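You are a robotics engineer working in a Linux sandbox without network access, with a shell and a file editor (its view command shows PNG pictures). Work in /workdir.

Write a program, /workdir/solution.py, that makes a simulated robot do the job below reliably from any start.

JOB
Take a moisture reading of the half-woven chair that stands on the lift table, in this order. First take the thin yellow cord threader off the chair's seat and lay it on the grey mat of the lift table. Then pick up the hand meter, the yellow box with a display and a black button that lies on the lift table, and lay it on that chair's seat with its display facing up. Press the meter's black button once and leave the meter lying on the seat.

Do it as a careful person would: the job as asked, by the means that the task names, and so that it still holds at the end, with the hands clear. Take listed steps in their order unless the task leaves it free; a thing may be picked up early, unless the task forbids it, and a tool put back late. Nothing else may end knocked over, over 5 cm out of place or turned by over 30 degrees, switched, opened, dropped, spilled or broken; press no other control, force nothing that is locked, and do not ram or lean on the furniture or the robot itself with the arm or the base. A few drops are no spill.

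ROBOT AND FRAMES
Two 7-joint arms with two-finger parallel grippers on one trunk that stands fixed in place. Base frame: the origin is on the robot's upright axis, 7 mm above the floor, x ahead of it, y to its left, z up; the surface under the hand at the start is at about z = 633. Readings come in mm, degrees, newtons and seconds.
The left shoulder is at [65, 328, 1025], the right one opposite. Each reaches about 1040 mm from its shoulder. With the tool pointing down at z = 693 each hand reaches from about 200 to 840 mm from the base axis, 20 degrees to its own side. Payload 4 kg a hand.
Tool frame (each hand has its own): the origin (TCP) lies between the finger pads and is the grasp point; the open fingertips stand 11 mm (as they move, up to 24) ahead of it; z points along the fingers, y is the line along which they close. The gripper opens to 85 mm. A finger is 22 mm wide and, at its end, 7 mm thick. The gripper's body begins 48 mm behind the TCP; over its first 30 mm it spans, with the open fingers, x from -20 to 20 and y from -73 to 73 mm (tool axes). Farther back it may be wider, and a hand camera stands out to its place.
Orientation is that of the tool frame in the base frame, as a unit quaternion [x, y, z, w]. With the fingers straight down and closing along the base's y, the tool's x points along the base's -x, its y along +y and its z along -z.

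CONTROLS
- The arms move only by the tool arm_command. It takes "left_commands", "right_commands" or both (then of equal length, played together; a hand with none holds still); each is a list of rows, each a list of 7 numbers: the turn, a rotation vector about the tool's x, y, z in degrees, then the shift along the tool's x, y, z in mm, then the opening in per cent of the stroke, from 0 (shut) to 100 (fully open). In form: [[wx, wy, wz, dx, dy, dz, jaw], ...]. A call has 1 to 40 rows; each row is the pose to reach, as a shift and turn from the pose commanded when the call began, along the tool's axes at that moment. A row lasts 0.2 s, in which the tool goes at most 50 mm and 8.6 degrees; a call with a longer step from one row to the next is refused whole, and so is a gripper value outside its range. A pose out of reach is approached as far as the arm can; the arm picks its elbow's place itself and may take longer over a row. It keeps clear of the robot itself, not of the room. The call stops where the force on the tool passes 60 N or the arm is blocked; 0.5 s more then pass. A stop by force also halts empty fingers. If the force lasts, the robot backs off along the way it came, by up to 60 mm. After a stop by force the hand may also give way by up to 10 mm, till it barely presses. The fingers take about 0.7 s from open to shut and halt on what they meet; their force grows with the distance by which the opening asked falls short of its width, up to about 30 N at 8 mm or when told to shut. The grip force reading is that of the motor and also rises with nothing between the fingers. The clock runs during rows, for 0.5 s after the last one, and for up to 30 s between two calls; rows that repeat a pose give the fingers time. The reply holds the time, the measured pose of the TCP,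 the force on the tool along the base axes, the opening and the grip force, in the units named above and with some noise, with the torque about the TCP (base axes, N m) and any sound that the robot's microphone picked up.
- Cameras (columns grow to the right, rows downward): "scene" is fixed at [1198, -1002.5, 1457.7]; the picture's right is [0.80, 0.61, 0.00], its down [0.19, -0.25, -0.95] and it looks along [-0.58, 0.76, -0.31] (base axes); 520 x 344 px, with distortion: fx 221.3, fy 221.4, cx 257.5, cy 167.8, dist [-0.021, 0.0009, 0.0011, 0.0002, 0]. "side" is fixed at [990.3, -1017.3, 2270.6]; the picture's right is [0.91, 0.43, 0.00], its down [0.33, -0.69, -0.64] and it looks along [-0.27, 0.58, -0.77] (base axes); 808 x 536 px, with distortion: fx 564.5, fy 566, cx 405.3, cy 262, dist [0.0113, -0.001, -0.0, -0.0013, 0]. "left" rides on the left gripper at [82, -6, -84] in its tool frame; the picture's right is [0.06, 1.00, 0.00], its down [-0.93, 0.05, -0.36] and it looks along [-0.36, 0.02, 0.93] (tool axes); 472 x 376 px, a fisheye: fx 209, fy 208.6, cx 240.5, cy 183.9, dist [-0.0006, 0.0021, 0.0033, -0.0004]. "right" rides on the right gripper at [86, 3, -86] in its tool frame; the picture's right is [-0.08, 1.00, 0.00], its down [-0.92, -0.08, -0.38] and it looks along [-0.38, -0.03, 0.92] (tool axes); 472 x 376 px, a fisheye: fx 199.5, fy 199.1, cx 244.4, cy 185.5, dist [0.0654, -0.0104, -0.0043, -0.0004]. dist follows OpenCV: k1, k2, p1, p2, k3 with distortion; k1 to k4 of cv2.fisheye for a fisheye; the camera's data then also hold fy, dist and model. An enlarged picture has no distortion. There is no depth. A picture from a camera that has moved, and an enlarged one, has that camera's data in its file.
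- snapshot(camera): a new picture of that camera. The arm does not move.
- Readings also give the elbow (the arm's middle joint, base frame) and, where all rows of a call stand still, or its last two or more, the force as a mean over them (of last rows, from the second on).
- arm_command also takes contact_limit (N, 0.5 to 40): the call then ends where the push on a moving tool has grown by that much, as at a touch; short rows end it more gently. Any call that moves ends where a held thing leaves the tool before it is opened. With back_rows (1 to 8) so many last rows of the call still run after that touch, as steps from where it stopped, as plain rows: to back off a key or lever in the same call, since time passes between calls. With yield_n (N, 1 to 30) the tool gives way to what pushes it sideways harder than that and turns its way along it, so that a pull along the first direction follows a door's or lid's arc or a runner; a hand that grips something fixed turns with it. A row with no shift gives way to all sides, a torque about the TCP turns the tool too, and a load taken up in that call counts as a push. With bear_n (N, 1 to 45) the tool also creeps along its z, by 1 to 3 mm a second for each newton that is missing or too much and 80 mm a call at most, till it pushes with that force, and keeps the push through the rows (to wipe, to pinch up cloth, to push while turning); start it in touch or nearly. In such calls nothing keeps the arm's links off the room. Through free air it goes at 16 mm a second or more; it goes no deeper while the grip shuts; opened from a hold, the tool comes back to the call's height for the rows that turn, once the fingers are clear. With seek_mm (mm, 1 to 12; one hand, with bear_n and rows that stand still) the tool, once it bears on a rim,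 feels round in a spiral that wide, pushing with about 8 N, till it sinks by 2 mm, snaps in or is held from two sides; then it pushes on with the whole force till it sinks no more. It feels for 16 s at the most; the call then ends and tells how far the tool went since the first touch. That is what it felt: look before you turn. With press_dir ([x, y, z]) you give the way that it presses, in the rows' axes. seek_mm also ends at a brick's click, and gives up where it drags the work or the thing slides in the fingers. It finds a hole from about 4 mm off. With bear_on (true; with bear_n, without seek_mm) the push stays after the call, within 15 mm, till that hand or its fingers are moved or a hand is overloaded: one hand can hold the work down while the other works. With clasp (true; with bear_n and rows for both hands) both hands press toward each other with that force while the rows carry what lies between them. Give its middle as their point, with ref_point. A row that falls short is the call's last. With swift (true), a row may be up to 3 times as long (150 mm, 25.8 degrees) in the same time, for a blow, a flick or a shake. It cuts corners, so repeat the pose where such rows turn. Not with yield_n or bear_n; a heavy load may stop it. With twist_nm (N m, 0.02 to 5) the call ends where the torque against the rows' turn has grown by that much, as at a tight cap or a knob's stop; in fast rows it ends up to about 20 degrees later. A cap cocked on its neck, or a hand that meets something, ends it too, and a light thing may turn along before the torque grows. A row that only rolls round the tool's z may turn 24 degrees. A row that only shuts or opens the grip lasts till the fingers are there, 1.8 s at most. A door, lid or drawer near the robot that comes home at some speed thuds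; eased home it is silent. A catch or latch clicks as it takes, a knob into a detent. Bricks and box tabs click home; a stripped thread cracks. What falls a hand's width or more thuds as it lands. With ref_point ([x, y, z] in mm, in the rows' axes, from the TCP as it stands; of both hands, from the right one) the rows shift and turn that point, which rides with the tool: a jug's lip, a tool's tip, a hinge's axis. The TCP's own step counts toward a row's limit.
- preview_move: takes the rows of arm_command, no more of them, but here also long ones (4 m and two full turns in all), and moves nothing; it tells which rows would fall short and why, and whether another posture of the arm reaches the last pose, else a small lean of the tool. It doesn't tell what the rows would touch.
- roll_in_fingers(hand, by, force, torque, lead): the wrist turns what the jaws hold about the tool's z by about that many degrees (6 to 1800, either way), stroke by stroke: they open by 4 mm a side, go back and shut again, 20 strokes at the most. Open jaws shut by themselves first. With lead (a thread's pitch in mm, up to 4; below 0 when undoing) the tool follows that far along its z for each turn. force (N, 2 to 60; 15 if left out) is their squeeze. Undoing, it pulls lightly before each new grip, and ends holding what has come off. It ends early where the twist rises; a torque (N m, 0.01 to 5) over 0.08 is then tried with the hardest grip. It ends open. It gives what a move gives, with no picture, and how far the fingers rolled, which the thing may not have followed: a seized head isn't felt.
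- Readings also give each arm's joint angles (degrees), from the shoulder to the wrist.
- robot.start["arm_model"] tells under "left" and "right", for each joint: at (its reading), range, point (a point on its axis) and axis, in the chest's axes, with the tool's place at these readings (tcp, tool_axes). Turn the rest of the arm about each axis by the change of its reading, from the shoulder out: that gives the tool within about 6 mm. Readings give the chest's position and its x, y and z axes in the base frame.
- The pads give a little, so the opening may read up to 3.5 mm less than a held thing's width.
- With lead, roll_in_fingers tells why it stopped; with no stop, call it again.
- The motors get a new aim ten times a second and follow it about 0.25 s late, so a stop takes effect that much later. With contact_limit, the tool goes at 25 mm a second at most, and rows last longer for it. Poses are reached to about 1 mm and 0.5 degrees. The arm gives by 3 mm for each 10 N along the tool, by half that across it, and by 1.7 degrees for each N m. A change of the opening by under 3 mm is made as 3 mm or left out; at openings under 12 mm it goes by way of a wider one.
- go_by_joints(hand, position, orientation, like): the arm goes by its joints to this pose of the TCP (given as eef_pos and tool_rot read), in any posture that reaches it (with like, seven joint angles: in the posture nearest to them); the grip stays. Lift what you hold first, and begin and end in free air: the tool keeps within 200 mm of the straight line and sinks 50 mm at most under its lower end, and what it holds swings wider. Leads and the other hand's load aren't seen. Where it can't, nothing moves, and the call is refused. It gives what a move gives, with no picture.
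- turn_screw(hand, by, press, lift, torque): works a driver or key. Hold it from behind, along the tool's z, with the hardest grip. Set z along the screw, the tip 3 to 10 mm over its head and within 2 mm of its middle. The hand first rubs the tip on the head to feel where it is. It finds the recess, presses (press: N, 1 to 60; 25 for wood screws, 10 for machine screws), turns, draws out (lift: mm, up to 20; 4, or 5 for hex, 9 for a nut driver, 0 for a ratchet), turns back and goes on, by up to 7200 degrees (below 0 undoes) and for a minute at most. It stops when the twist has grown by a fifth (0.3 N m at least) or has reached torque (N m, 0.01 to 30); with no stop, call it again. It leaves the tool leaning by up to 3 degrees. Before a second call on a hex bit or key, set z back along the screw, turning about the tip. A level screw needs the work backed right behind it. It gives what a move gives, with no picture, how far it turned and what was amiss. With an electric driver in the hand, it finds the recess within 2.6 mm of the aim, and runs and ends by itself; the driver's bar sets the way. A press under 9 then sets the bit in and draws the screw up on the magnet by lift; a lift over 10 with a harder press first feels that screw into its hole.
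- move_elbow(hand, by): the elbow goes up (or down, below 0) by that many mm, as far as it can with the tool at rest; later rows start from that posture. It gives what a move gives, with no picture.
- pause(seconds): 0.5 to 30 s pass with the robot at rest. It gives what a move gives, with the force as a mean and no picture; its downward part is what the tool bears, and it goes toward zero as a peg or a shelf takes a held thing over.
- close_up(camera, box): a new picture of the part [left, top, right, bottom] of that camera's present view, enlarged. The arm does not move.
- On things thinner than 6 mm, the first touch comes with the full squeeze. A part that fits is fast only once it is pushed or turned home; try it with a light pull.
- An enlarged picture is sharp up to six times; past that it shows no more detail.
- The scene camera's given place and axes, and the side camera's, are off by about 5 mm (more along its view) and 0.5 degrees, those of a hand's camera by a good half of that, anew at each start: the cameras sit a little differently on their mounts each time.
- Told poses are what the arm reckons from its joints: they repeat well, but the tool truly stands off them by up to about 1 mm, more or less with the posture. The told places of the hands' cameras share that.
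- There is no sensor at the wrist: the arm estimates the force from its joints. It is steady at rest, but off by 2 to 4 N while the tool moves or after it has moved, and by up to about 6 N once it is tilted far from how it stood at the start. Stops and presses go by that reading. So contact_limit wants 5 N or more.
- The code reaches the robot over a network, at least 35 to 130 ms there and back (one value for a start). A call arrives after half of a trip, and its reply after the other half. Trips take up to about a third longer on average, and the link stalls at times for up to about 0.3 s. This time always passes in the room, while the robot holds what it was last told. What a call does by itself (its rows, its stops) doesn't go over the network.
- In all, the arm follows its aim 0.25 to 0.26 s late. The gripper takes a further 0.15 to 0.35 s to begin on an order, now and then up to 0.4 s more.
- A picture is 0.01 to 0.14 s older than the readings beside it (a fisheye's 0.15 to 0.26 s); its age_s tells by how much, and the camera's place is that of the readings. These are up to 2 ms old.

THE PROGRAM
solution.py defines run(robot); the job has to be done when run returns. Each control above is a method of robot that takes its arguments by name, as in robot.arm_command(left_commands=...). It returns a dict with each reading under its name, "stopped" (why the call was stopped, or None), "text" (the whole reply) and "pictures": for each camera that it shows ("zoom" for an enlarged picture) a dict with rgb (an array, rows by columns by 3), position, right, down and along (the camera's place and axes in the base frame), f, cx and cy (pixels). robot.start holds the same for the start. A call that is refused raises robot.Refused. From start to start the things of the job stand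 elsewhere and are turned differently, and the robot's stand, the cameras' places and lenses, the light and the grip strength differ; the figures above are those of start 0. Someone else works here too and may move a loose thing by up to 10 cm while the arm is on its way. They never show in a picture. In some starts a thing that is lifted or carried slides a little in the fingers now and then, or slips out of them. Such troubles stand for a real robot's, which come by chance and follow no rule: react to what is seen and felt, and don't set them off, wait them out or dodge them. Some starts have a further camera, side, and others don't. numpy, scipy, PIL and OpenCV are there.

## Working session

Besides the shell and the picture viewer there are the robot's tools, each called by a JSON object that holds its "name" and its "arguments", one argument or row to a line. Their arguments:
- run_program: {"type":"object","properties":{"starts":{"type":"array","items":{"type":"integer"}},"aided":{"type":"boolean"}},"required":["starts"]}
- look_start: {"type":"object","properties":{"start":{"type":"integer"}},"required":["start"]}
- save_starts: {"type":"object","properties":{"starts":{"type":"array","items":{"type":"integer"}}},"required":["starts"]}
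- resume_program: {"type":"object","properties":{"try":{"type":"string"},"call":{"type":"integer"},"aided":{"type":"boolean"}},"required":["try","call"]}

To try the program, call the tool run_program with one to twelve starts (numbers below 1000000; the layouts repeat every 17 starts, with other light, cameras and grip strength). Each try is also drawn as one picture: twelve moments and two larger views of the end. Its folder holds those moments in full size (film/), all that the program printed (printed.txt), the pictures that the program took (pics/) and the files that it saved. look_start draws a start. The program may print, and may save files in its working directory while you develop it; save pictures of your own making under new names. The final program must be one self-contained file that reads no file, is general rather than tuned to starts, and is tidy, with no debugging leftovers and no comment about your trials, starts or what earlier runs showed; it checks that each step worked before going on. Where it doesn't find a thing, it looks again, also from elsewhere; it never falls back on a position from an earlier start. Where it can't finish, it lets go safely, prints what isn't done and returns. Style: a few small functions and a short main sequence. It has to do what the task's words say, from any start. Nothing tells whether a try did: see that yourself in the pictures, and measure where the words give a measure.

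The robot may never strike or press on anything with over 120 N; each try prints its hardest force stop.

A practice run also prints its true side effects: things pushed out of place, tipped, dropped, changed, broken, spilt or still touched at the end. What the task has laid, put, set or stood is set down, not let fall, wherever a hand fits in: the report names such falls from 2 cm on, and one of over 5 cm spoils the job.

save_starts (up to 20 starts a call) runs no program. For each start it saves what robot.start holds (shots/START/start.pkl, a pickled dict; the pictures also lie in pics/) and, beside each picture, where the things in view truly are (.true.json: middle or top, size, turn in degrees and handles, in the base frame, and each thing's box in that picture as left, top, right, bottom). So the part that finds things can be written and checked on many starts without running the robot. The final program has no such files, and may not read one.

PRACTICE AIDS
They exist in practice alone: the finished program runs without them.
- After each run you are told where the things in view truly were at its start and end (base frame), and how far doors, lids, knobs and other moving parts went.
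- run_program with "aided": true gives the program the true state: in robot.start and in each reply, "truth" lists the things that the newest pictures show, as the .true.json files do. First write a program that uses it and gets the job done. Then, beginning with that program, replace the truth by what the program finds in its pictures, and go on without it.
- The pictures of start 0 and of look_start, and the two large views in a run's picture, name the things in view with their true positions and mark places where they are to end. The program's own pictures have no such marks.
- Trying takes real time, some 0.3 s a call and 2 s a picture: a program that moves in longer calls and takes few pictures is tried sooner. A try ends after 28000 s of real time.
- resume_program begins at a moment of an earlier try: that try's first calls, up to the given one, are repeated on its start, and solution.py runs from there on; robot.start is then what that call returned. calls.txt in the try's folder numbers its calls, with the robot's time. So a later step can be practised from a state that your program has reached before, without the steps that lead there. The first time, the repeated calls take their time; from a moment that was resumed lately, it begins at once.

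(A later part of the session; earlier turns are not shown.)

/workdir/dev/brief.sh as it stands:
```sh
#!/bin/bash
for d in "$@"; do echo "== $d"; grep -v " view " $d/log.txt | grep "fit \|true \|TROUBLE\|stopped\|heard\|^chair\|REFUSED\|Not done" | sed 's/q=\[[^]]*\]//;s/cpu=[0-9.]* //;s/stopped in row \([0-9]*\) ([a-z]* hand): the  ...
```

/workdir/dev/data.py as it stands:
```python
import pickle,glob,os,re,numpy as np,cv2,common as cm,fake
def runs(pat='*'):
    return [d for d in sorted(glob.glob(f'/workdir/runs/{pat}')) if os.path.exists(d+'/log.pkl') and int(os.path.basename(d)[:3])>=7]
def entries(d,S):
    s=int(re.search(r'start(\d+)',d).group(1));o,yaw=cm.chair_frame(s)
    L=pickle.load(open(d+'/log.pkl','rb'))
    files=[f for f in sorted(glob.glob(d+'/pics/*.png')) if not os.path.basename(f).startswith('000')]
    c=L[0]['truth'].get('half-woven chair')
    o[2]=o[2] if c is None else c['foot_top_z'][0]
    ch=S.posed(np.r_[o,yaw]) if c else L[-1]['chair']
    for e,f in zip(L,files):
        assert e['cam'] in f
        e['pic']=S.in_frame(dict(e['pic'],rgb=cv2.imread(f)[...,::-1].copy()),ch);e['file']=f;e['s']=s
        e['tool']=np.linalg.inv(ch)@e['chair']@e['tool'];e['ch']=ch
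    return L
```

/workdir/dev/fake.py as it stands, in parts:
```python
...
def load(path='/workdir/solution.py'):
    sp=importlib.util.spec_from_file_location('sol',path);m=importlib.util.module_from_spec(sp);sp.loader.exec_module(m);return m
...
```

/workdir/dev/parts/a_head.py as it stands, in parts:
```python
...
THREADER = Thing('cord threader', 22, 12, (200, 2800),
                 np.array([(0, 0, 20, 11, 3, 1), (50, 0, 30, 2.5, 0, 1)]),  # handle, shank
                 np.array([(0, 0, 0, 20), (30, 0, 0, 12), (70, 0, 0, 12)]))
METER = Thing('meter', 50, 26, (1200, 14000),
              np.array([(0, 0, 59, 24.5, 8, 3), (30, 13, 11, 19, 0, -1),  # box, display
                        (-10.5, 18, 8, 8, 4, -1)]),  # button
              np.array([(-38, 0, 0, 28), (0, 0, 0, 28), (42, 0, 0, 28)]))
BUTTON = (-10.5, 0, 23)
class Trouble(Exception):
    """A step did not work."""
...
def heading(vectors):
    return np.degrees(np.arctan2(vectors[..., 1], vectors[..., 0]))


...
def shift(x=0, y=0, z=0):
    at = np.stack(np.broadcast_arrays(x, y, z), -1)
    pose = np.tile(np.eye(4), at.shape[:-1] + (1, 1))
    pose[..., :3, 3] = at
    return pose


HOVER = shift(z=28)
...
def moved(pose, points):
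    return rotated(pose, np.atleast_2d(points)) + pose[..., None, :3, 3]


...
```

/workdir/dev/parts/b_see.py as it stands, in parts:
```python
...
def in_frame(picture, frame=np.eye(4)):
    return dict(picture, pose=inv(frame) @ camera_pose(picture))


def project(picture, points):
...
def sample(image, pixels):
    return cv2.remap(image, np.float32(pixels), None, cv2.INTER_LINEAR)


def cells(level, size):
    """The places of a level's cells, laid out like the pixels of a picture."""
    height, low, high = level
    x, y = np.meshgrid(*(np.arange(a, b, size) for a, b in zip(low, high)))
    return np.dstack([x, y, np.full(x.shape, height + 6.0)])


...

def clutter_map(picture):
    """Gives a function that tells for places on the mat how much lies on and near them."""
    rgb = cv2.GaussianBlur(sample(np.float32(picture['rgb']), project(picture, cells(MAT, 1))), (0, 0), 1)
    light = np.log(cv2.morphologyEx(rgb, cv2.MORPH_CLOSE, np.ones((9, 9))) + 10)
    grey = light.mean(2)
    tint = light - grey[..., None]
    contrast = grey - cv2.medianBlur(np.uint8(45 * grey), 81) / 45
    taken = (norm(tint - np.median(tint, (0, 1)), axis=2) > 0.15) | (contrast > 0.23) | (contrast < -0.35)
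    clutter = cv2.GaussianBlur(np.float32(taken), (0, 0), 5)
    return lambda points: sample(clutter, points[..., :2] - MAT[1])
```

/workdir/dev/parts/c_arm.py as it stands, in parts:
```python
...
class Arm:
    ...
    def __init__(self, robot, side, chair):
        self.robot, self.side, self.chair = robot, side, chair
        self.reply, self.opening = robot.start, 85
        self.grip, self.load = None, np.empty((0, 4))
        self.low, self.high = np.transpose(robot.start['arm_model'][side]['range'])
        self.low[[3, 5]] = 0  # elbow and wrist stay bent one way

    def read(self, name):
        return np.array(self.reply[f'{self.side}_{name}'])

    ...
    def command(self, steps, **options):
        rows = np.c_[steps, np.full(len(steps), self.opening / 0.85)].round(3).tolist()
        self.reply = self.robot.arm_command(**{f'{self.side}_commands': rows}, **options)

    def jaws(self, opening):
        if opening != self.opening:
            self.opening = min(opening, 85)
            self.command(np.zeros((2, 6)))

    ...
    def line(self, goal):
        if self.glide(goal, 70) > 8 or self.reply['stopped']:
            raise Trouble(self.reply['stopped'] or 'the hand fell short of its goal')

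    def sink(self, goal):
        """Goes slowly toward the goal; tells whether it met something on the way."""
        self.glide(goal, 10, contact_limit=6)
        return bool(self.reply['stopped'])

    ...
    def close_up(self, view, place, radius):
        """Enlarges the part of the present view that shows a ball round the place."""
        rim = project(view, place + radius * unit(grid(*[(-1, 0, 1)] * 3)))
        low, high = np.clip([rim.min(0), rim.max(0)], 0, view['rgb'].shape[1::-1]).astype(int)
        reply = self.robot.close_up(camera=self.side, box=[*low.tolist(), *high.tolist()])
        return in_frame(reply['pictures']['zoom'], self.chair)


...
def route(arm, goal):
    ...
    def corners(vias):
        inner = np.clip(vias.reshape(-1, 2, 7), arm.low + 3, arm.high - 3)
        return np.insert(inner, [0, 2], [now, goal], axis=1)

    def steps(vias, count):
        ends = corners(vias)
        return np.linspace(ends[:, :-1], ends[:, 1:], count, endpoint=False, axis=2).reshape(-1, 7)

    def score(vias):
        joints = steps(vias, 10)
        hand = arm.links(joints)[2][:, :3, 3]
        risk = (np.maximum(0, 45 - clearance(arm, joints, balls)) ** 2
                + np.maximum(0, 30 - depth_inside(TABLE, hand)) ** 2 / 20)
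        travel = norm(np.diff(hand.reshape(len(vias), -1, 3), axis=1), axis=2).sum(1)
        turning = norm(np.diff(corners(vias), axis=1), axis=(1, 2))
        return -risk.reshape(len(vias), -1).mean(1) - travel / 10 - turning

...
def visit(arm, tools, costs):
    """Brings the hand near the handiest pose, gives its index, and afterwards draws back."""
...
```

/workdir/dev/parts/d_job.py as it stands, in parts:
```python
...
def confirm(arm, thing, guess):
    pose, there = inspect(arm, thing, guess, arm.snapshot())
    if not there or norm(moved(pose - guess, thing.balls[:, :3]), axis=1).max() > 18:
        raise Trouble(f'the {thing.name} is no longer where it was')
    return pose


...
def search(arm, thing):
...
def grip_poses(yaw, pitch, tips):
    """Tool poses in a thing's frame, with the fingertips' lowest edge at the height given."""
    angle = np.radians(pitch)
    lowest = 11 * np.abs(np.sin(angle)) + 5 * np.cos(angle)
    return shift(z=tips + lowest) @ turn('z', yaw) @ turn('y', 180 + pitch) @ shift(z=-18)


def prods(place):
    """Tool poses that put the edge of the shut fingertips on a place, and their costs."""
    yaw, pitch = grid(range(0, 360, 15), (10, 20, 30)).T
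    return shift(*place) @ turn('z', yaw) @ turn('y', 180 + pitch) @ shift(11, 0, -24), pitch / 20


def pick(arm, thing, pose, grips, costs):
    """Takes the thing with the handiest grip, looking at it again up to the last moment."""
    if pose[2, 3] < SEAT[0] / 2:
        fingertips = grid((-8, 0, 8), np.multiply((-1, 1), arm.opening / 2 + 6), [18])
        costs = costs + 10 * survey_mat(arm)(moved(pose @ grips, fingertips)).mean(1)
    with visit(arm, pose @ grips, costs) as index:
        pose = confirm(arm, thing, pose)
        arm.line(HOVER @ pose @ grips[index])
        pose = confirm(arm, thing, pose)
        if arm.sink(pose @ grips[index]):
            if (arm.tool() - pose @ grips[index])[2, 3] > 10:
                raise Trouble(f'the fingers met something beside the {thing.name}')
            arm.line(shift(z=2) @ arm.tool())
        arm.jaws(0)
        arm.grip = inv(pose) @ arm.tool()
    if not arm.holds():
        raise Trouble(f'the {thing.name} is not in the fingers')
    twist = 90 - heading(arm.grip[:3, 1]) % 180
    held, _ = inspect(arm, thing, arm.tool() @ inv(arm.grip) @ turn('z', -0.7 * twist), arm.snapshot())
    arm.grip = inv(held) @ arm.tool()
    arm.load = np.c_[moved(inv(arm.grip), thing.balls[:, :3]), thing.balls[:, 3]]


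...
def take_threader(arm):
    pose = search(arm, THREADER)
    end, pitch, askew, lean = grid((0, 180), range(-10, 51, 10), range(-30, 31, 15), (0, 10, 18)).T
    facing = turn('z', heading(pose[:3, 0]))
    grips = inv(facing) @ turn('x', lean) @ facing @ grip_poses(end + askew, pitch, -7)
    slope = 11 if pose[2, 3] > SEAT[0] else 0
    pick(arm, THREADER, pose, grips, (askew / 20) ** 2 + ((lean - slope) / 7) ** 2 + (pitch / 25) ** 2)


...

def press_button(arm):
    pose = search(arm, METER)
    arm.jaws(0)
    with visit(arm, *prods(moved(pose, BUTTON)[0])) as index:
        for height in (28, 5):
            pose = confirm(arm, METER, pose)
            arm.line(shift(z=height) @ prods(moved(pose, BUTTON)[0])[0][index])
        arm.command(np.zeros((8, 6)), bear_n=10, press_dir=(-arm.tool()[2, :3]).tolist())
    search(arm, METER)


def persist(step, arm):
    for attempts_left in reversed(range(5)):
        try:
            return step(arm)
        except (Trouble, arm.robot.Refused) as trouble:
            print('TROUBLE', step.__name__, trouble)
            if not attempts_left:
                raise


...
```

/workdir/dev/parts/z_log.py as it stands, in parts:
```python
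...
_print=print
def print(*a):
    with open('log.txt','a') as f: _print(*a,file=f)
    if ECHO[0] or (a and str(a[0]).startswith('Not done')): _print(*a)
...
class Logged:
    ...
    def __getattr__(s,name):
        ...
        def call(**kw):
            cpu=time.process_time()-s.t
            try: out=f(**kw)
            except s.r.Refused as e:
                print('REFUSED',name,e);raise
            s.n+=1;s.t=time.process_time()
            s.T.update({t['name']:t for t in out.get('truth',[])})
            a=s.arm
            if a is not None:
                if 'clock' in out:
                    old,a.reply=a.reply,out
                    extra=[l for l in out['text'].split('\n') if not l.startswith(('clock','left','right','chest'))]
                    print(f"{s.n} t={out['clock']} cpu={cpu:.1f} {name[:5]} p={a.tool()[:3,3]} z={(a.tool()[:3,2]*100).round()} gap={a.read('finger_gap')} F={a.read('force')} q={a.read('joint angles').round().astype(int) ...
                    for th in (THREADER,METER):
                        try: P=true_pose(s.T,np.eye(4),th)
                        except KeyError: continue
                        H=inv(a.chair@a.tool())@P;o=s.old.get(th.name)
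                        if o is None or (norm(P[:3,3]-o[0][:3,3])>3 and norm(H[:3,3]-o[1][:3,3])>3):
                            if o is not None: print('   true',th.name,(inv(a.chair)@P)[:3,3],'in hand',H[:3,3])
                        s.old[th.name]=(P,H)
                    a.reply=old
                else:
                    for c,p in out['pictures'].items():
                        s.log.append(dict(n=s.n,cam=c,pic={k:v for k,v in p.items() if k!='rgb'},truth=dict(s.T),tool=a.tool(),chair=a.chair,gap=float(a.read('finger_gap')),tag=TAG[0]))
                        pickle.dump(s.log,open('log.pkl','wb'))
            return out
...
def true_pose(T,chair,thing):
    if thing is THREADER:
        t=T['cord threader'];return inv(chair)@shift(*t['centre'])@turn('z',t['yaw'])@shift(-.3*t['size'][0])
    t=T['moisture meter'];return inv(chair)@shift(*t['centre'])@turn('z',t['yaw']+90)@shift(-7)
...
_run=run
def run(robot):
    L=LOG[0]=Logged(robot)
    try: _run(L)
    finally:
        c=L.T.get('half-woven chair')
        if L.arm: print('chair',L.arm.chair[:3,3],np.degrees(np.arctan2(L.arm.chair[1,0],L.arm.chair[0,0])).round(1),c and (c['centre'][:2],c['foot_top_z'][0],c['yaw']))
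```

View /workdir/tmp/m.png

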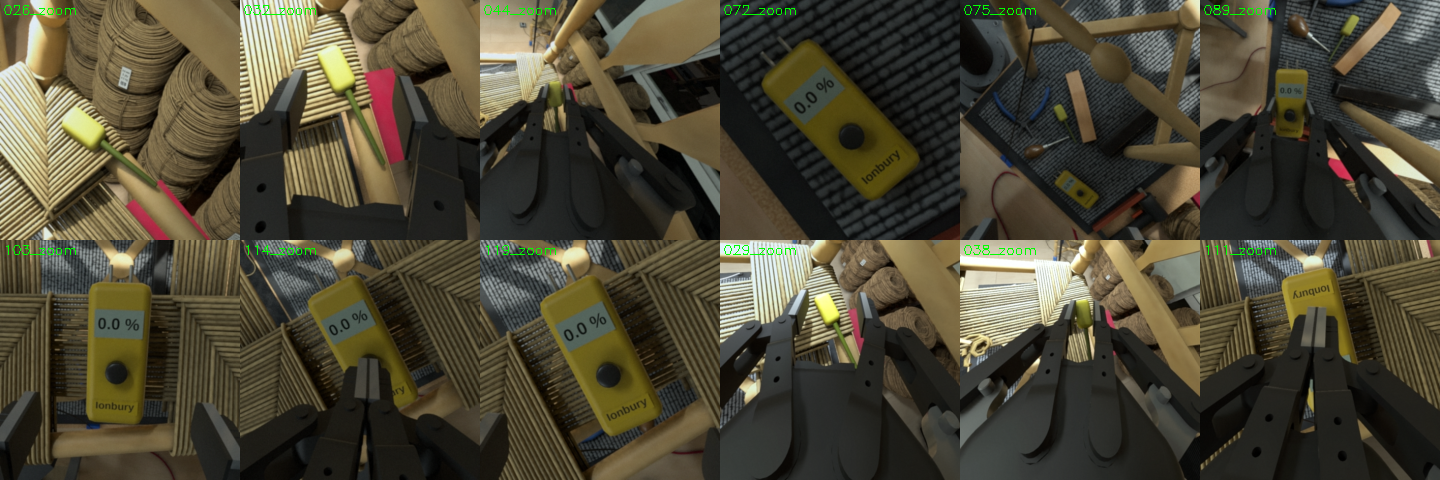

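```bash
cd /workdir/dev; python3 - <<'E'
p='parts/d_job.py';s=open(p).read()
a=s.index('def press_button');b=s.index('def persist')
s=s[:a]+'''def press_button(arm):
    pose = search(arm, METER)
    with visit(arm, *prods(moved(pose, BUTTON)[0])) as index:
        pose = confirm(arm, METER, pose)
        before = display(arm.picture, pose)
        tool = prods(moved(pose, BUTTON)[0])[0][index]
        arm.jaws(0)
        arm.line(HOVER @ tool)
        arm.line(shift(z=6) @ tool)
        arm.command(np.zeros((8, 6)), bear_n=10, press_dir=(-tool[2, :3]).tolist())
        clicked = 'click' in arm.reply['text']
        print('pressed to', (arm.tool() - tool)[:3, 3])
    pose = search(arm, METER)
    likeness = cv2.matchTemplate(display(arm.picture, pose), before[8:-8, 8:-8], cv2.TM_CCOEFF_NORMED).max()
    print('pressed: click', clicked, 'likeness', likeness)


'''+s[b:]
open(p,'w').write(s)
p='parts/b_see.py';s=open(p).read()
s=s.replace('''def clutter_map''','''def display(picture, meter):
    """The meter's display, laid flat."""
    places = moved(meter, cells((METER.height / 2 - 6, (16, -22), (44, 22)), 0.5))
    return sample(picture['rgb'], project(picture, places))


def clutter_map''')
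open(p,'w').write(s)
p='parts/c_arm.py';s=open(p).read()
s=s.replace("""        return in_frame(reply['pictures']['zoom'], self.chair)""","""        self.picture = in_frame(reply['pictures']['zoom'], self.chair)
        return self.picture""").replace("self.reply, self.opening = robot.start, 85","self.reply, self.opening, self.picture = robot.start, 85, None")
open(p,'w').write(s)
p='parts/z_log.py';s=open(p).read()
s=s.replace("for th in (THREADER,METER):","for th in (THREADER,METER)*(name=='arm_command'):")
s=s.replace("    try: _run(L)\n","    try: _run(L)\n    except Exception as e:\n        import traceback;print(traceback.format_exc());_print('CRASH',repr(e))\n")
open(p,'w').write(s)
E
sed -i 's/Not done"/Not done\\|^pressed"/' brief.sh; ./build.sh dev
```

```text
(no output)
```

{"name": "run_program", "arguments": {
  "starts": [8,9,10,11,12,13],
  "aided": true
}}

```text
start 8: the program ran to its end; ended at 136 s after 95 calls; force stops 0; side effects: none; picture: runs/010_start8/film.png
truly, at the start (base frame, mm): cord threader middle [810.0, -146.0, 1084.0], turned -120.0 degrees; lift table mat top [600.0, -63.0, 635.0], turned -134.0 degrees; moisture meter middle [562.0, -442.0, 648.0], turned -134.0 degrees; half-woven chair middle [673.0, -115.0, 1030.0], turned -131.0 degrees; moisture meter read button middle [550.0, -430.0, 666.0], slid to -0.0 (shut 0.0, open 4.0); dark tie cord middle [380.0, -300.0, 789.0]
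truly, at the end (base frame, mm): cord threader middle [472.0, -293.0, 643.0], turned -52.0 degrees; lift table mat top [600.0, -63.0, 635.0], turned -134.0 degrees; moisture meter middle [586.0, -192.0, 1087.0], turned 139.0 degrees; half-woven chair middle [673.0, -115.0, 1030.0], turned -131.0 degrees; moisture meter read button middle [597.0, -179.0, 1105.0], slid to -0.0 (shut 0.0, open 4.0)
truly, parts that move: moisture meter read button slides from 0 (shut) to 4 (open) mm: -0 at the start, -0 to 4 on the way, -0 at the end; blue pliers handle turns from 0 (shut) to 110 (open) degrees: 62 at the start, 62 to 62 on the way, 62 at the end; air stapler trigger slides from 0 (shut) to 6 (open) mm: -0 at the start, -0 to -0 on the way, -0 at the end; lift table platform slides from -200 (shut) to 120 (open) mm: -0 at the start, -0 to -0 on the way, -0 at the end; lift table outer arms turns from -30 (shut) to 25 (open) degrees: -0 at the start, -0 to -0 on the way, -0 at the end; lift table inner arms turns from -60 (shut) to 50 (open) degrees: -0 at the start, -0 to -0 on the way, -0 at the end

start 9: the program ran to its end; ended at 157 s after 112 calls; force stops 0; side effects: none; picture: runs/010_start9/film.png
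truly, at the start (base frame, mm): cord threader middle [813.0, -231.0, 1090.0], turned -120.0 degrees; lift table mat top [605.0, -147.0, 642.0], turned -134.0 degrees; moisture meter middle [526.0, -545.0, 655.0], turned 37.0 degrees; half-woven chair middle [677.0, -200.0, 1037.0], turned -131.0 degrees; moisture meter read button middle [536.0, -559.0, 674.0], slid to -0.0 (shut 0.0, open 4.0); dark tie cord middle [382.0, -383.0, 796.0]
truly, at the end (base frame, mm): cord threader middle [479.0, -359.0, 649.0], turned -44.0 degrees; lift table mat top [605.0, -147.0, 642.0], turned -134.0 degrees; moisture meter middle [604.0, -266.0, 1094.0], turned -41.0 degrees; half-woven chair middle [677.0, -200.0, 1037.0], turned -131.0 degrees; moisture meter read button middle [593.0, -279.0, 1113.0], slid to -0.0 (shut 0.0, open 4.0)
truly, parts that move: moisture meter read button slides from 0 (shut) to 4 (open) mm: -0 at the start, -0 to 1.3 on the way, -0 at the end; blue pliers handle turns from 0 (shut) to 110 (open) degrees: 62 at the start, 62 to 62 on the way, 62 at the end; air stapler trigger slides from 0 (shut) to 6 (open) mm: -0 at the start, -0 to -0 on the way, -0 at the end; lift table platform slides from -200 (shut) to 120 (open) mm: -0 at the start, -0 to -0 on the way, -0 at the end; lift table outer arms turns from -30 (shut) to 25 (open) degrees: -0 at the start, -0 to -0 on the way, -0 at the end; lift table inner arms turns from -60 (shut) to 50 (open) degrees: -0 at the start, -0 to -0 on the way, -0 at the end; lift table pump pedal turns from 0 (shut) to 30 (open) degrees: -0 at the start, -0 to -0 on the way, -0 at the end

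start 10: the program ran to its end; ended at 144 s after 99 calls; force stops 0; side effects: none; picture: runs/010_start10/film.png
truly, at the start (base frame, mm): cord threader middle [768.0, -326.0, 1091.0], turned -127.0 degrees; lift table mat top [571.0, -219.0, 643.0], turned -140.0 degrees; moisture meter middle [439.0, -630.0, 656.0], turned -126.0 degrees; half-woven chair middle [637.0, -280.0, 1038.0], turned -138.0 degrees; moisture meter read button middle [425.0, -620.0, 674.0], slid to -0.0 (shut 0.0, open 4.0); dark tie cord middle [323.0, -428.0, 797.0]
truly, at the end (base frame, mm): cord threader middle [414.0, -421.0, 650.0], turned -60.0 degrees; lift table mat top [571.0, -219.0, 643.0], turned -140.0 degrees; moisture meter middle [545.0, -348.0, 1095.0], turned 132.0 degrees; half-woven chair middle [637.0, -280.0, 1038.0], turned -138.0 degrees; moisture meter read button middle [557.0, -336.0, 1113.0], slid to -0.0 (shut 0.0, open 4.0)
truly, parts that move: moisture meter read button slides from 0 (shut) to 4 (open) mm: -0 at the start, -0 to 4 on the way, -0 at the end; blue pliers handle turns from 0 (shut) to 110 (open) degrees: 62 at the start, 62 to 62 on the way, 62 at the end; air stapler trigger slides from 0 (shut) to 6 (open) mm: -0 at the start, -0 to -0 on the way, -0 at the end; lift table platform slides from -200 (shut) to 120 (open) mm: -0 at the start, -0 to -0 on the way, -0 at the end; lift table outer arms turns from -30 (shut) to 25 (open) degrees: -0 at the start, -0 to -0 on the way, -0 at the end; lift table inner arms turns from -60 (shut) to 50 (open) degrees: -0 at the start, -0 to -0 on the way, -0 at the end

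start 11: the program ran to its end; ended at 137 s after 97 calls; force stops 0; side effects: none; picture: runs/010_start11/film.png
truly, at the start (base frame, mm): cord threader middle [856.0, -278.0, 1083.0], turned -125.0 degrees; lift table mat top [656.0, -177.0, 633.0], turned -139.0 degrees; moisture meter middle [554.0, -563.0, 646.0], turned 113.0 degrees; half-woven chair middle [724.0, -235.0, 1029.0], turned -137.0 degrees; moisture meter read button middle [570.0, -557.0, 665.0], slid to -0.0 (shut 0.0, open 4.0); dark tie cord middle [414.0, -391.0, 788.0]
truly, at the end (base frame, mm): cord threader middle [515.0, -380.0, 642.0], turned -59.0 degrees; lift table mat top [656.0, -177.0, 633.0], turned -139.0 degrees; moisture meter middle [633.0, -308.0, 1085.0], turned 135.0 degrees; half-woven chair middle [724.0, -235.0, 1029.0], turned -137.0 degrees; moisture meter read button middle [645.0, -296.0, 1104.0], slid to -0.0 (shut 0.0, open 4.0)
truly, parts that move: moisture meter read button slides from 0 (shut) to 4 (open) mm: -0 at the start, -0 to 4 on the way, -0 at the end; blue pliers handle turns from 0 (shut) to 110 (open) degrees: 62 at the start, 62 to 62 on the way, 62 at the end; air stapler trigger slides from 0 (shut) to 6 (open) mm: -0 at the start, -0 to -0 on the way, -0 at the end; lift table platform slides from -200 (shut) to 120 (open) mm: -0 at the start, -0 to -0 on the way, -0 at the end; lift table outer arms turns from -30 (shut) to 25 (open) degrees: -0 at the start, -0 to -0 on the way, -0 at the end; lift table inner arms turns from -60 (shut) to 50 (open) degrees: -0 at the start, -0 to -0 on the way, -0 at the end; lift table pump pedal turns from 0 (shut) to 30 (open) degrees: -0 at the start, -0 to -0 on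 the way, -0 at the end

start 12: the program ran to its end; ended at 133 s after 94 calls; force stops 0; side effects: none; picture: runs/010_start12/film.png
truly, at the start (base frame, mm): cord threader middle [798.0, -140.0, 1088.0], turned -116.0 degrees; lift table mat top [585.0, -72.0, 639.0], turned -130.0 degrees; moisture meter middle [568.0, -486.0, 652.0], turned -50.0 degrees; half-woven chair middle [661.0, -119.0, 1035.0], turned -127.0 degrees; dark tie cord middle [380.0, -323.0, 794.0]
truly, at the end (base frame, mm): cord threader middle [473.0, -302.0, 647.0], turned -39.0 degrees; lift table mat top [585.0, -72.0, 639.0], turned -130.0 degrees; moisture meter middle [592.0, -190.0, 1091.0], turned -38.0 degrees; half-woven chair middle [661.0, -119.0, 1035.0], turned -127.0 degrees; moisture meter read button middle [582.0, -204.0, 1110.0], slid to -0.0 (shut 0.0, open 4.0)
truly, parts that move: moisture meter read button slides from 0 (shut) to 4 (open) mm: -0 at the start, -0 to 4 on the way, -0 at the end; blue pliers handle turns from 0 (shut) to 110 (open) degrees: 62 at the start, 62 to 62 on the way, 62 at the end; air stapler trigger slides from 0 (shut) to 6 (open) mm: -0 at the start, -0 to -0 on the way, -0 at the end; lift table platform slides from -200 (shut) to 120 (open) mm: -0 at the start, -0 to -0 on the way, -0 at the end; lift table outer arms turns from -30 (shut) to 25 (open) degrees: -0 at the start, -0 to -0 on the way, -0 at the end; lift table release valve turns from 0 (shut) to 90 (open) degrees: 0 at the start, 0 to 0 on the way, 0 at the end

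start 13: the program ran to its end; ended at 119 s after 91 calls; force stops 0; side effects: none; picture: runs/010_start13/film.png
truly, at the start (base frame, mm): cord threader middle [844.0, -167.0, 1090.0], turned -114.0 degrees; lift table mat top [629.0, -104.0, 641.0], turned -128.0 degrees; moisture meter middle [601.0, -516.0, 654.0], turned 119.0 degrees; half-woven chair middle [706.0, -149.0, 1037.0], turned -126.0 degrees; moisture meter read button middle [616.0, -508.0, 673.0], slid to -0.0 (shut 0.0, open 4.0); dark tie cord middle [431.0, -360.0, 796.0]
truly, at the end (base frame, mm): cord threader middle [535.0, -410.0, 649.0], turned -118.0 degrees; lift table mat top [629.0, -104.0, 641.0], turned -128.0 degrees; moisture meter middle [635.0, -239.0, 1093.0], turned 145.0 degrees; half-woven chair middle [706.0, -149.0, 1037.0], turned -126.0 degrees; moisture meter read button middle [645.0, -225.0, 1112.0], slid to -0.0 (shut 0.0, open 4.0)
truly, parts that move: moisture meter read button slides from 0 (shut) to 4 (open) mm: -0 at the start, -0 to 4 on the way, -0 at the end; blue pliers handle turns from 0 (shut) to 110 (open) degrees: 62 at the start, 62 to 62 on the way, 62 at the end; air stapler trigger slides from 0 (shut) to 6 (open) mm: -0 at the start, -0 to -0 on the way, -0 at the end; lift table platform slides from -200 (shut) to 120 (open) mm: -0 at the start, -0 to -0 on the way, -0 at the end; lift table pump pedal turns from 0 (shut) to 30 (open) degrees: -0 at the start, -0 to -0 on the way, -0 at the end; lift table outer arms turns from -30 (shut) to 25 (open) degrees: -0 at the start, -0 to -0 on the way, -0 at the end
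```

```bash
cd /workdir/dev; ./brief.sh ../runs/010_start{8,10,11,12} | grep -v "^ fit\|touch$"; ./brief.sh ../runs/010_start{9,13} | sed 's/z=\[[^]]*\]//'
```

```text
== ../runs/010_start8
90 t=131.4 arm_c p=[ 99. -11.3 496.5] z=[-34. 9. -94.] gap=0.0 F=[-0.5 0.3 9.2] heard: click
pressed to [ 0.1 -0.6 -5.8]
pressed: click True likeness 0.9252207
chair [ 672.2 -110.7 634.3] -130.9 ([673.0, -115.0], 635.0, -131.0)
== ../runs/010_start10
 true thr [-101.4 119.7 446.8] in hand [-1.6 -3.6 32.7]
REFUSED go_by_joints it found no way there; nothing moved
TROUBLE move_threader it found no way there; nothing moved
93 t=139.5 arm_c p=[ 95.7 -11.9 496.3] z=[-34. 9. -94.] gap=0.0 F=[-0.1 -1.9 9.9] heard: click
pressed to [-0.4 -0.1 -6. ]
pressed: click True likeness 0.9380219
chair [ 634.5 -278.2 643.2] -137.5 ([637.0, -280.0], 643.0, -138.0)
== ../runs/010_start11
 true thr [-93.9 120.5 447.9] in hand [-11.3 -0.9 24.3]
 true meter [342.6 118.6 13.9] in hand [-0.7 0.7 19.8]
92 t=131.3 arm_c p=[ 95. -10.2 496.6] z=[-34. 9. -94.] gap=0.0 F=[0.8 0.7 9.7] heard: click
pressed to [-0.5 0.2 -5.7]
pressed: click True likeness 0.9021251
chair [ 719.5 -231.5 633.1] -135.5 ([724.0, -235.0], 633.0, -137.0)
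== ../runs/010_start12
 true thr [-98.1 117.6 447.3] in hand [-4.2 -3.1 30.7]
89 t=127.4 arm_c p=[117.9 -11.6 496.8] z=[-33. 9. -94.] gap=0.0 F=[-1.6 -0.8 10.3] heard: click
pressed to [ 0.4 -0.4 -5.5]
pressed: click True likeness 0.9508308
chair [ 661.1 -118. 639.7] -127.5 ([661.0, -119.0], 639.0, -127.0)
== ../runs/010_start9
12 t=26.1 arm_c p=[108. -11.3 461.2]  gap=0.0 F=[0.4 0.6 0.6] touch
 fit thr [-100.1 121.7 446. 9.9] 1.04 [68 79] err [-0.4 4.9 -0.9 -1.7]
 fit thr [-99.1 116.2 446. 10.7] 1.00 [76 74] err [ 0.6 -0.6 -0.9 -0.9]
 fit thr [-94. 117.7 446. 10.1] 0.95 [76 78] err [ 5.6 1. -0.9 -1.4]
26 t=42.5 arm_c p=[-82. 107.1 467.7]  gap=49.7 F=[-0.2 -0.7 -1.1] touch
29 t=46.2 arm_c p=[-81.6 107.5 485.8]  gap=0.0 F=[-0.1 1.2 -1.8] stopped in row 2 (right hand): the held thing left the tool; the commanded pose is now t
TROUBLE move_threader the thr is not in the fingers
 fit thr [-95.1 117.5 446. -0.7] 0.98 [75 75] err [ 2.7 -0.9 -0.9 -1.2]
 fit thr [-90.7 117.5 446. -0.9] 0.96 [69 79] err [ 7. -0.8 -0.9 -1.5]
 fit thr [-93.7 117.2 446. -0.4] 0.97 [77 73] err [ 4. -1.2 -0.9 -1. ]
40 t=57.2 arm_c p=[-82.8 105.4 468.4]  gap=50.0 F=[-1.3 -1.8 2.3] touch
 true thr [-103.4 120.2 445.9] in hand [-2.5 -4.8 34.7]
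 fit thr [-78.9 96.1 503.8 -21.6] 0.99 [80 71] err [ 1.8 -1.5 -0.1 -1.2]
REFUSED go_by_joints it found no way there; nothing moved
TROUBLE move_threader it found no way there; nothing moved
56 t=90.3 arm_c p=[248.9 -48.3 32.9]  gap=23.2 F=[ 0.2 -0.3 1.2] touch
 fit thr [248.8 -71.5 6. 87.2] 1.00 [88 72] err [ 1.5 1.8 0.1 -0.4]
 fit meter [230.2 -47.3 13. 92.9] 1.08 [23 13 24] err [-127.7 -170.9 1.1 -165.6]
 fit meter [ 361.4 127.5 13. -101.4] 0.99 [82 84 72] err [ 3.4 3.9 1.1 -0. ]
 fit meter [ 360.4 127.9 13. -101.7] 1.03 [83 62 73] err [ 2.5 4.3 1.1 -0.3]
 fit meter [ 360.6 129.3 13. -101.9] 1.04 [81 70 63] err [ 2.6 5.7 1.1 -0.5]
 fit meter [ 365.5 142.4 96. -101.9] 1.05 [78 57 66] err [ 3.3 5.6 1.1 -0.5]
 true meter [103.7 -10.7 471.9] in hand [ 2.9 -0.4 27.4]
91 t=136.0 arm_c p=[115. -10. 484.2]  gap=50.0 F=[ 0.5 0.1 -2.4] touch
 true meter [103.7 -10.7 453.9] in hand [-0. -0.8 32.3]
 true meter [103.1 -10. 450.9] in hand [-0.4 -0.1 35.4]
 fit meter [107.1 -11. 453. 180.1] 1.02 [81 64 75] err [ 4.1 -1. 2.1 -0.4]
 fit meter [ 107. -10.9 453. -179.9] 1.02 [80 63 77] err [ 3.9 -0.9 2.1 -0.5]
 fit meter [ 107. -11.7 453. -179.9] 1.02 [81 68 74] err [ 3.9 -1.7 2.1 -0.5]
pressed to [-0.1 -0.2 -3.3]
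 fit meter [106.8 -11.8 453. 180.1] 1.01 [80 69 75] err [ 3.7 -1.8 2.1 -0.5]
pressed: click False likeness 0.9862596
chair [ 675.3 -200.8 643.1] -131.6 ([677.0, -200.0], 642.0, -131.0)
== ../runs/010_start13
8 t=23.1 arm_c p=[108.3 -9.1 470.3]  gap=0.0 F=[-0.9 -0.4 1.2] touch
 fit thr [-99.3 115.1 446. 10.3] 0.97 [70 80] err [-8.2 -1.6 -2.3 -1.2]
 fit thr [-93.1 113.6 446. 10.9] 0.91 [78 73] err [-2. -3. -2.3 -0.6]
 fit thr [-92.1 113.3 446. 11. ] 0.92 [82 71] err [-1. -3.3 -2.3 -0.5]
20 t=35.6 arm_c p=[-81.6 104.9 468.8]  gap=49.7 F=[-1. -1.4 1.5] touch
 fit thr [-74.8 93.7 504.3 -11.5] 0.90 [85 66] err [-2.9 -3.5 -1. -1. ]
36 t=58.5 arm_c p=[298.9 10.9 35.9]  gap=21.6 F=[-0.2 -1.8 1. ] touch
 fit thr [284.6 3.1 6. 7.8] 0.94 [85 71] err [-1.2 -5. -1.3 0.4]
 fit meter [337.3 137.9 13. 154.8] 0.95 [37 -4 70] err [ -18.7 7.8 0.7 -179.7]
 fit meter [352.8 126.3 13. -25. ] 0.99 [69 70 76] err [-3.2 -3.8 0.7 0.5]
 fit meter [354.6 125.5 13. -26. ] 1.02 [76 51 79] err [-1.5 -4.6 0.7 -0.5]
 fit meter [354.8 126.4 13. -26.1] 1.03 [70 44 79] err [-1.2 -3.7 0.7 -0.6]
 true meter [354.7 126.7 13.3] in hand [ 0.8 0.5 19.7]
 fit meter [364.4 115.6 93.6 -25. ] 1.01 [69 22 75] err [-1.4 -4.3 0.3 0.5]
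71 t=98.8 arm_c p=[116.6 -6.6 471.2]  gap=50.1 F=[-1.3 -0.6 0.6] touch
 fit meter [109.6 -11.3 453. -0.1] 1.02 [77 50 77] err [-0.4 -5.3 1.7 -0.6]
 fit meter [109.7 -11.3 453. 0.1] 1.02 [78 48 77] err [-0.3 -5.2 1.7 -0.4]
 fit meter [106.7 -11.5 453. 0.3] 0.99 [72 71 74] err [-3.3 -5.4 1.7 -0.2]
86 t=114.1 arm_c p=[ 94.5 -10.6 496.5]  gap=0.0 F=[-0.2 -1.9 9.8] heard: click
pressed to [ 0.1 -0.2 -5.8]
 fit meter [107.2 -10.8 453. 0.1] 0.99 [73 70 72] err [-2.9 -4.8 1.7 -0.3]
pressed: click True likeness 0.93616253
chair [ 707.8 -147.2 641.7] -125.5 ([706.0, -149.0], 641.0, -126.0)
```

```bash
cd /workdir/runs; for s in 9 10; do grep -v "fit \|true " 010_start$s/log.txt | grep -B3 -A9 REFUSED | sed 's/cpu=[0-9.]* //;s/gap.*q=/q=/;s/  */ /g' | cut -c1-130; echo; done; grep -v "fit " 010_start9/log.txt | sed -n '19,30p' | sed 's/cpu=[0-9.]* //;s/q=\[[^]]*\]//;s/  */ /g' | cut -c1-260; cd ../dev; cat > t10.py <<'E'
from data import *
import sys
S=fake.load()
for d in runs(sys.argv[1]):
    L=entries(d,S);out=[]
    for e in L:
        if 15<e['gap']<32 and e['cam']!='zoom':
            T=S.true_pose(e['truth'],e['ch'],S.THREADER);G=np.linalg.inv(T)@e['tool'];c=S.moved(G,(-11,0,23))[0]
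            out.append(f"gap {e['gap']} corner {c} pitch {np.degrees(np.arccos(-G[2,2])):.0f} twist {90-S.heading(G[:3,1])%180:.0f} size {e['truth']['cord threader']['size']}")
    print(L[0]['s'],' | '.join(out[:1]))
E
python3 t10.py '*'
```

```text
44 t=61.8 arm_c p=[-60.5 82.6 528.6] z=[-55. 55. -63.] q=[154 -38 109 74 72 52 -28] 
47 t=65.4 go_by p=[124.9 -61.8 613.1] z=[-16. 78. -60.] q=[148 -5 109 89 55 73 -65] 9.0 
48 t=67.8 go_by p=[298.1 -50.9 684. ] z=[ 27. 69. -67.] q=[115 8 102 74 39 93 -93] 3.0 
REFUSED go_by_joints it found no way there; nothing moved
TROUBLE move_threader it found no way there; nothing moved
49 t=70.5 go_by p=[271.5 -18.5 442.6] z=[ 10. 9. -99.] q=[ 130 -27 109 83 32 90 -104] 2.0 
52 t=75.5 go_by p=[454.5 -26. 318.5] z=[ 3. -74. -67.] q=[116 -58 121 73 23 114 -38] 3.0 
53 t=80.7 go_by p=[364.7 -1.6 191.1] z=[-43. -72. -54.] q=[110 -80 114 74 20 94 50] 2.0 
54 t=85.0 go_by p=[254.6 -16. 102.1] z=[-13. -72. -69.] q=[131 -87 112 67 36 93 119] 3.0 
55 t=86.4 arm_c p=[248.6 -46.9 59.9] z=[-12. -72. -69.] q=[131 -90 114 73 38 86 118] 
56 t=90.3 arm_c p=[248.9 -48.3 32.9] z=[-13. -72. -69.] q=[131 -93 115 72 40 85 119] stopped in row 16 (right hand): the force on 
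57 t=91.7 arm_c p=[248.9 -48.3 32.9] z=[-13. -72. -69.] q=[131 -93 115 72 40 85 119] 
58 t=92.9 arm_c p=[248.9 -48.2 59.9] z=[-13. -71. -69.] q=[130 -90 113 73 39 86 117] 

34 t=53.0 go_by p=[ 106.6 -132.7 605.5] z=[ -8. 83. -55.] q=[118 2 73 94 55 85 -51] 4.0 
35 t=55.6 go_by p=[ 213.3 -116.9 683.6] z=[ 51. 69. -50.] q=[ 86 21 72 70 42 107 -89] 2.0 
36 t=57.3 go_by p=[266.5 -44. 603.5] z=[ 28. 49. -82.] q=[ 93 -1 79 80 36 99 -104] 8.0 
REFUSED go_by_joints it found no way there; nothing moved
TROUBLE move_threader it found no way there; nothing moved
37 t=60.2 go_by p=[258.8 -10.6 441.5] z=[ 14. 6. -99.] q=[ 115 -31 94 88 37 96 -116] 2.0 
40 t=65.3 go_by p=[427. -5. 596.] z=[ 40. 22. -89.] q=[ 77 -10 83 78 38 107 -49] 3.0 
41 t=70.6 go_by p=[373.9 47.1 356.7] z=[ 5. -2. -100.] q=[ 96 -48 86 96 48 92 39] 1.0 
42 t=74.3 go_by p=[267.8 -24. 104.1] z=[-24. -63. -74.] q=[108 -93 97 89 50 88 98] 1.0 
43 t=75.7 arm_c p=[256.4 -53. 59.2] z=[-24. -63. -74.] q=[108 -97 101 93 55 82 96] 
44 t=79.5 arm_c p=[256.6 -52.1 33.6] z=[-24. -63. -74.] q=[108 -99 102 92 57 81 98] stopped in row 16 (right hand): the force on t
45 t=80.8 arm_c p=[256.6 -52.1 33.6] z=[-24. -63. -74.] q=[108 -99 102 92 57 81 98] 
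46 t=82.1 arm_c p=[256.7 -52.2 59.4] z=[-24. -63. -74.] q=[108 -97 101 93 55 82 96] 

27 t=43.3 arm_c p=[-82.3 108. 470. ] z=[-72. 45. -52.] gap=49.7 F=[ 1.4 -1.7 -1.8] 
28 t=44.9 arm_c p=[-82.2 107.2 471.7] z=[-72. 45. -52.] gap=24.5 F=[2. 0.2 3.1] 
29 t=46.2 arm_c p=[-81.6 107.5 485.8] z=[-72. 45. -52.] gap=0.0 F=[-0.1 1.2 -1.8] stopped in row 2 (right hand): the held thing left the tool; the commanded pose is now the measured one
30 t=47.4 arm_c p=[-54.8 92.6 523.2] z=[-72. 45. -53.] gap=0.0 F=[ 1.1 -0.3 0.1] 
TROUBLE move_threader the cord threader is not in the fingers
31 t=49.0 arm_c p=[-55.1 92.4 523.9] z=[-72. 45. -53.] gap=50.0 F=[ 1.3 -0.2 -0.4] 
34 t=51.5 go_by p=[-60.3 82.3 529.4] z=[-56. 54. -63.] gap=50.0 F=[ 2.4 -1.8 0.4] 1.0 
37 t=53.2 arm_c p=[-80.4 106.4 489. ] z=[-55. 55. -62.] gap=50.0 F=[ 0.8 -0.1 0.1] 
40 t=57.2 arm_c p=[-82.8 105.4 468.4] z=[-55. 55. -63.] gap=50.0 F=[-1.3 -1.8 2.3] stopped in row 15 (right hand): the force on the tool changed by as much as was asked; the commanded pose now lies on the row's line, as far along as the tool got
41 t=58.0 arm_c p=[-83. 105.9 469.5] z=[-55. 55. -63.] gap=50.0 F=[ 0.6 -1.1 0.1] 
42 t=59.6 arm_c p=[-83.4 105.5 470.7] z=[-55. 55. -62.] gap=24.5 F=[1.7 0.3 1.4] 
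 true cord threader [-103.4 120.2 445.9] in hand [-2.5 -4.8 34.7]
0 gap 21.1 corner [10.   0.3 -0.1] pitch 52 twist 2 size [97.0, 21.0, 16.0]
1 gap 23.2 corner [5.9 1.4 2.3] pitch 42 twist 9 size [102.0, 22.0, 14.0]
14 gap 22.9 corner [7.8 1.2 0.1] pitch 61 twist 10 size [96.0, 20.0, 16.0]
2 gap 26.4 corner [2.3 0.1 0.7] pitch 51 twist 19 size [109.0, 23.0, 14.0]
3 gap 25.2 corner [ 1.5 -0.2  3. ] pitch 61 twist 17 size [109.0, 23.0, 14.0]
4 gap 22.5 corner [5.6 0.1 2.2] pitch 51 twist 5 size [102.0, 22.0, 15.0]
5 gap 22.0 corner [7.4 0.2 2.3] pitch 42 twist 9 size [96.0, 21.0, 15.0]
6 gap 22.8 corner [ 5.8 -0.2  2.1] pitch 52 twist 6 size [103.0, 22.0, 14.0]
7 gap 24.8 corner [9.5 0.6 1.8] pitch 42 twist 7 size [110.0, 23.0, 15.0]
14 gap 23.2 corner [-0.6  0.1  0.4] pitch 58 twist 13 size [96.0, 20.0, 16.0]
7 gap 24.8 corner [1.6 0.5 1.2] pitch 49 twist 6 size [110.0, 23.0, 15.0]
10 gap 23.6 corner [14.5  0.4  0.9] pitch 48 twist 12 size [101.0, 22.0, 15.0]
11 gap 24.8 corner [1.4 0.  1.2] pitch 58 twist 20 size [100.0, 21.0, 16.0]
12 gap 23.2 corner [11.  -0.2  1.3] pitch 48 twist 13 size [95.0, 20.0, 15.0]
13 gap 22.0 corner [5.5 0.2 3. ] pitch 49 twist 10 size [96.0, 21.0, 15.0]
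8 gap 26.0 corner [ 1.6 -0.  -0.3] pitch 58 twist 19 size [106.0, 23.0, 15.0]
9 gap 24.5 corner [15.3  1.1  2.2] pitch 51 twist 11 size [105.0, 22.0, 14.0]
```

```bash
cd /workdir/dev; python3 - <<'E'
p='parts/d_job.py';s=open(p).read()
s=s.replace('''            arm.line(shift(z=2) @ arm.tool())
        arm.jaws(0)
''','''            arm.line(shift(z=1) @ arm.tool())
            arm.jaws(0)  # squares the thing up, so that narrower jaws get farther down
            arm.jaws(arm.read('finger_gap') + 8)
            arm.sink(shift(z=-10) @ arm.tool())
        arm.jaws(0)
''')
s=s.replace("range(-30, 31, 15), (0, 10, 18))","range(-30, 31, 15), (0, 12, 17))").replace("@ facing @ grip_poses(end + askew, pitch, -7)","@ facing @ shift(-3) @ grip_poses(end + askew, pitch, -10)").replace("> 10:\n                raise Trouble(f'the fingers met","> 16:\n                raise Trouble(f'the fingers met")
s=s.replace('''        arm.command(np.zeros((8, 6)), bear_n=10, press_dir=(-tool[2, :3]).tolist())
        clicked = 'click' in arm.reply['text']
        print('pressed to', (arm.tool() - tool)[:3, 3])
''','''        for force in (14, 22, 32, 42):
            arm.command(np.zeros((6, 6)), bear_n=force, press_dir=(-tool[2, :3]).tolist())
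            clicked = 'click' in arm.reply['text']
            print('pressed to', force, (arm.tool() - tool)[:3, 3], arm.read('force'))
            if clicked:
                break
''')
open(p,'w').write(s)
p='parts/b_see.py';s=open(p).read()
s=s.replace("(16, -22), (44, 22)), 0.5))\n    return sample(picture['rgb'], project(picture, places))","(18, -20), (42, 20)), 0.5))\n    return sample(picture['rgb'], project(picture, places))[..., 1]")
open(p,'w').write(s)
p='parts/c_arm.py';s=open(p).read()
s=s.replace('''        turning = norm(np.diff(corners(vias), axis=1), axis=(1, 2))
        return -risk.reshape(len(vias), -1).mean(1) - travel / 10 - turning''','''        legs = norm(np.diff(corners(vias), axis=1), axis=2)
        return -(risk.reshape(len(vias), 3, -1).mean(2) * legs).sum(1) / 150 - travel / 10 - norm(legs, axis=1)''')
s=s.replace("np.linspace(ends[:, :-1], ends[:, 1:], count, endpoint=False, axis=2).reshape(-1, 7)","np.linspace(ends[:, :-1], ends[:, 1:], 2 * count + 1, axis=2)[:, :, 1::2].reshape(-1, 7)")
open(p,'w').write(s)
p='parts/z_log.py';s=open(p).read()
s=s.replace("if o is None or (norm(P[:3,3]-o[0][:3,3])>3 and norm(H[:3,3]-o[1][:3,3])>3):","if o is None or (norm(P[:3,3]-o[0][:3,3])>7 and norm(H[:3,3]-o[1][:3,3])>3):")
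open(p,'w').write(s)
E
./build.sh dev
```

```text
(no output)
```

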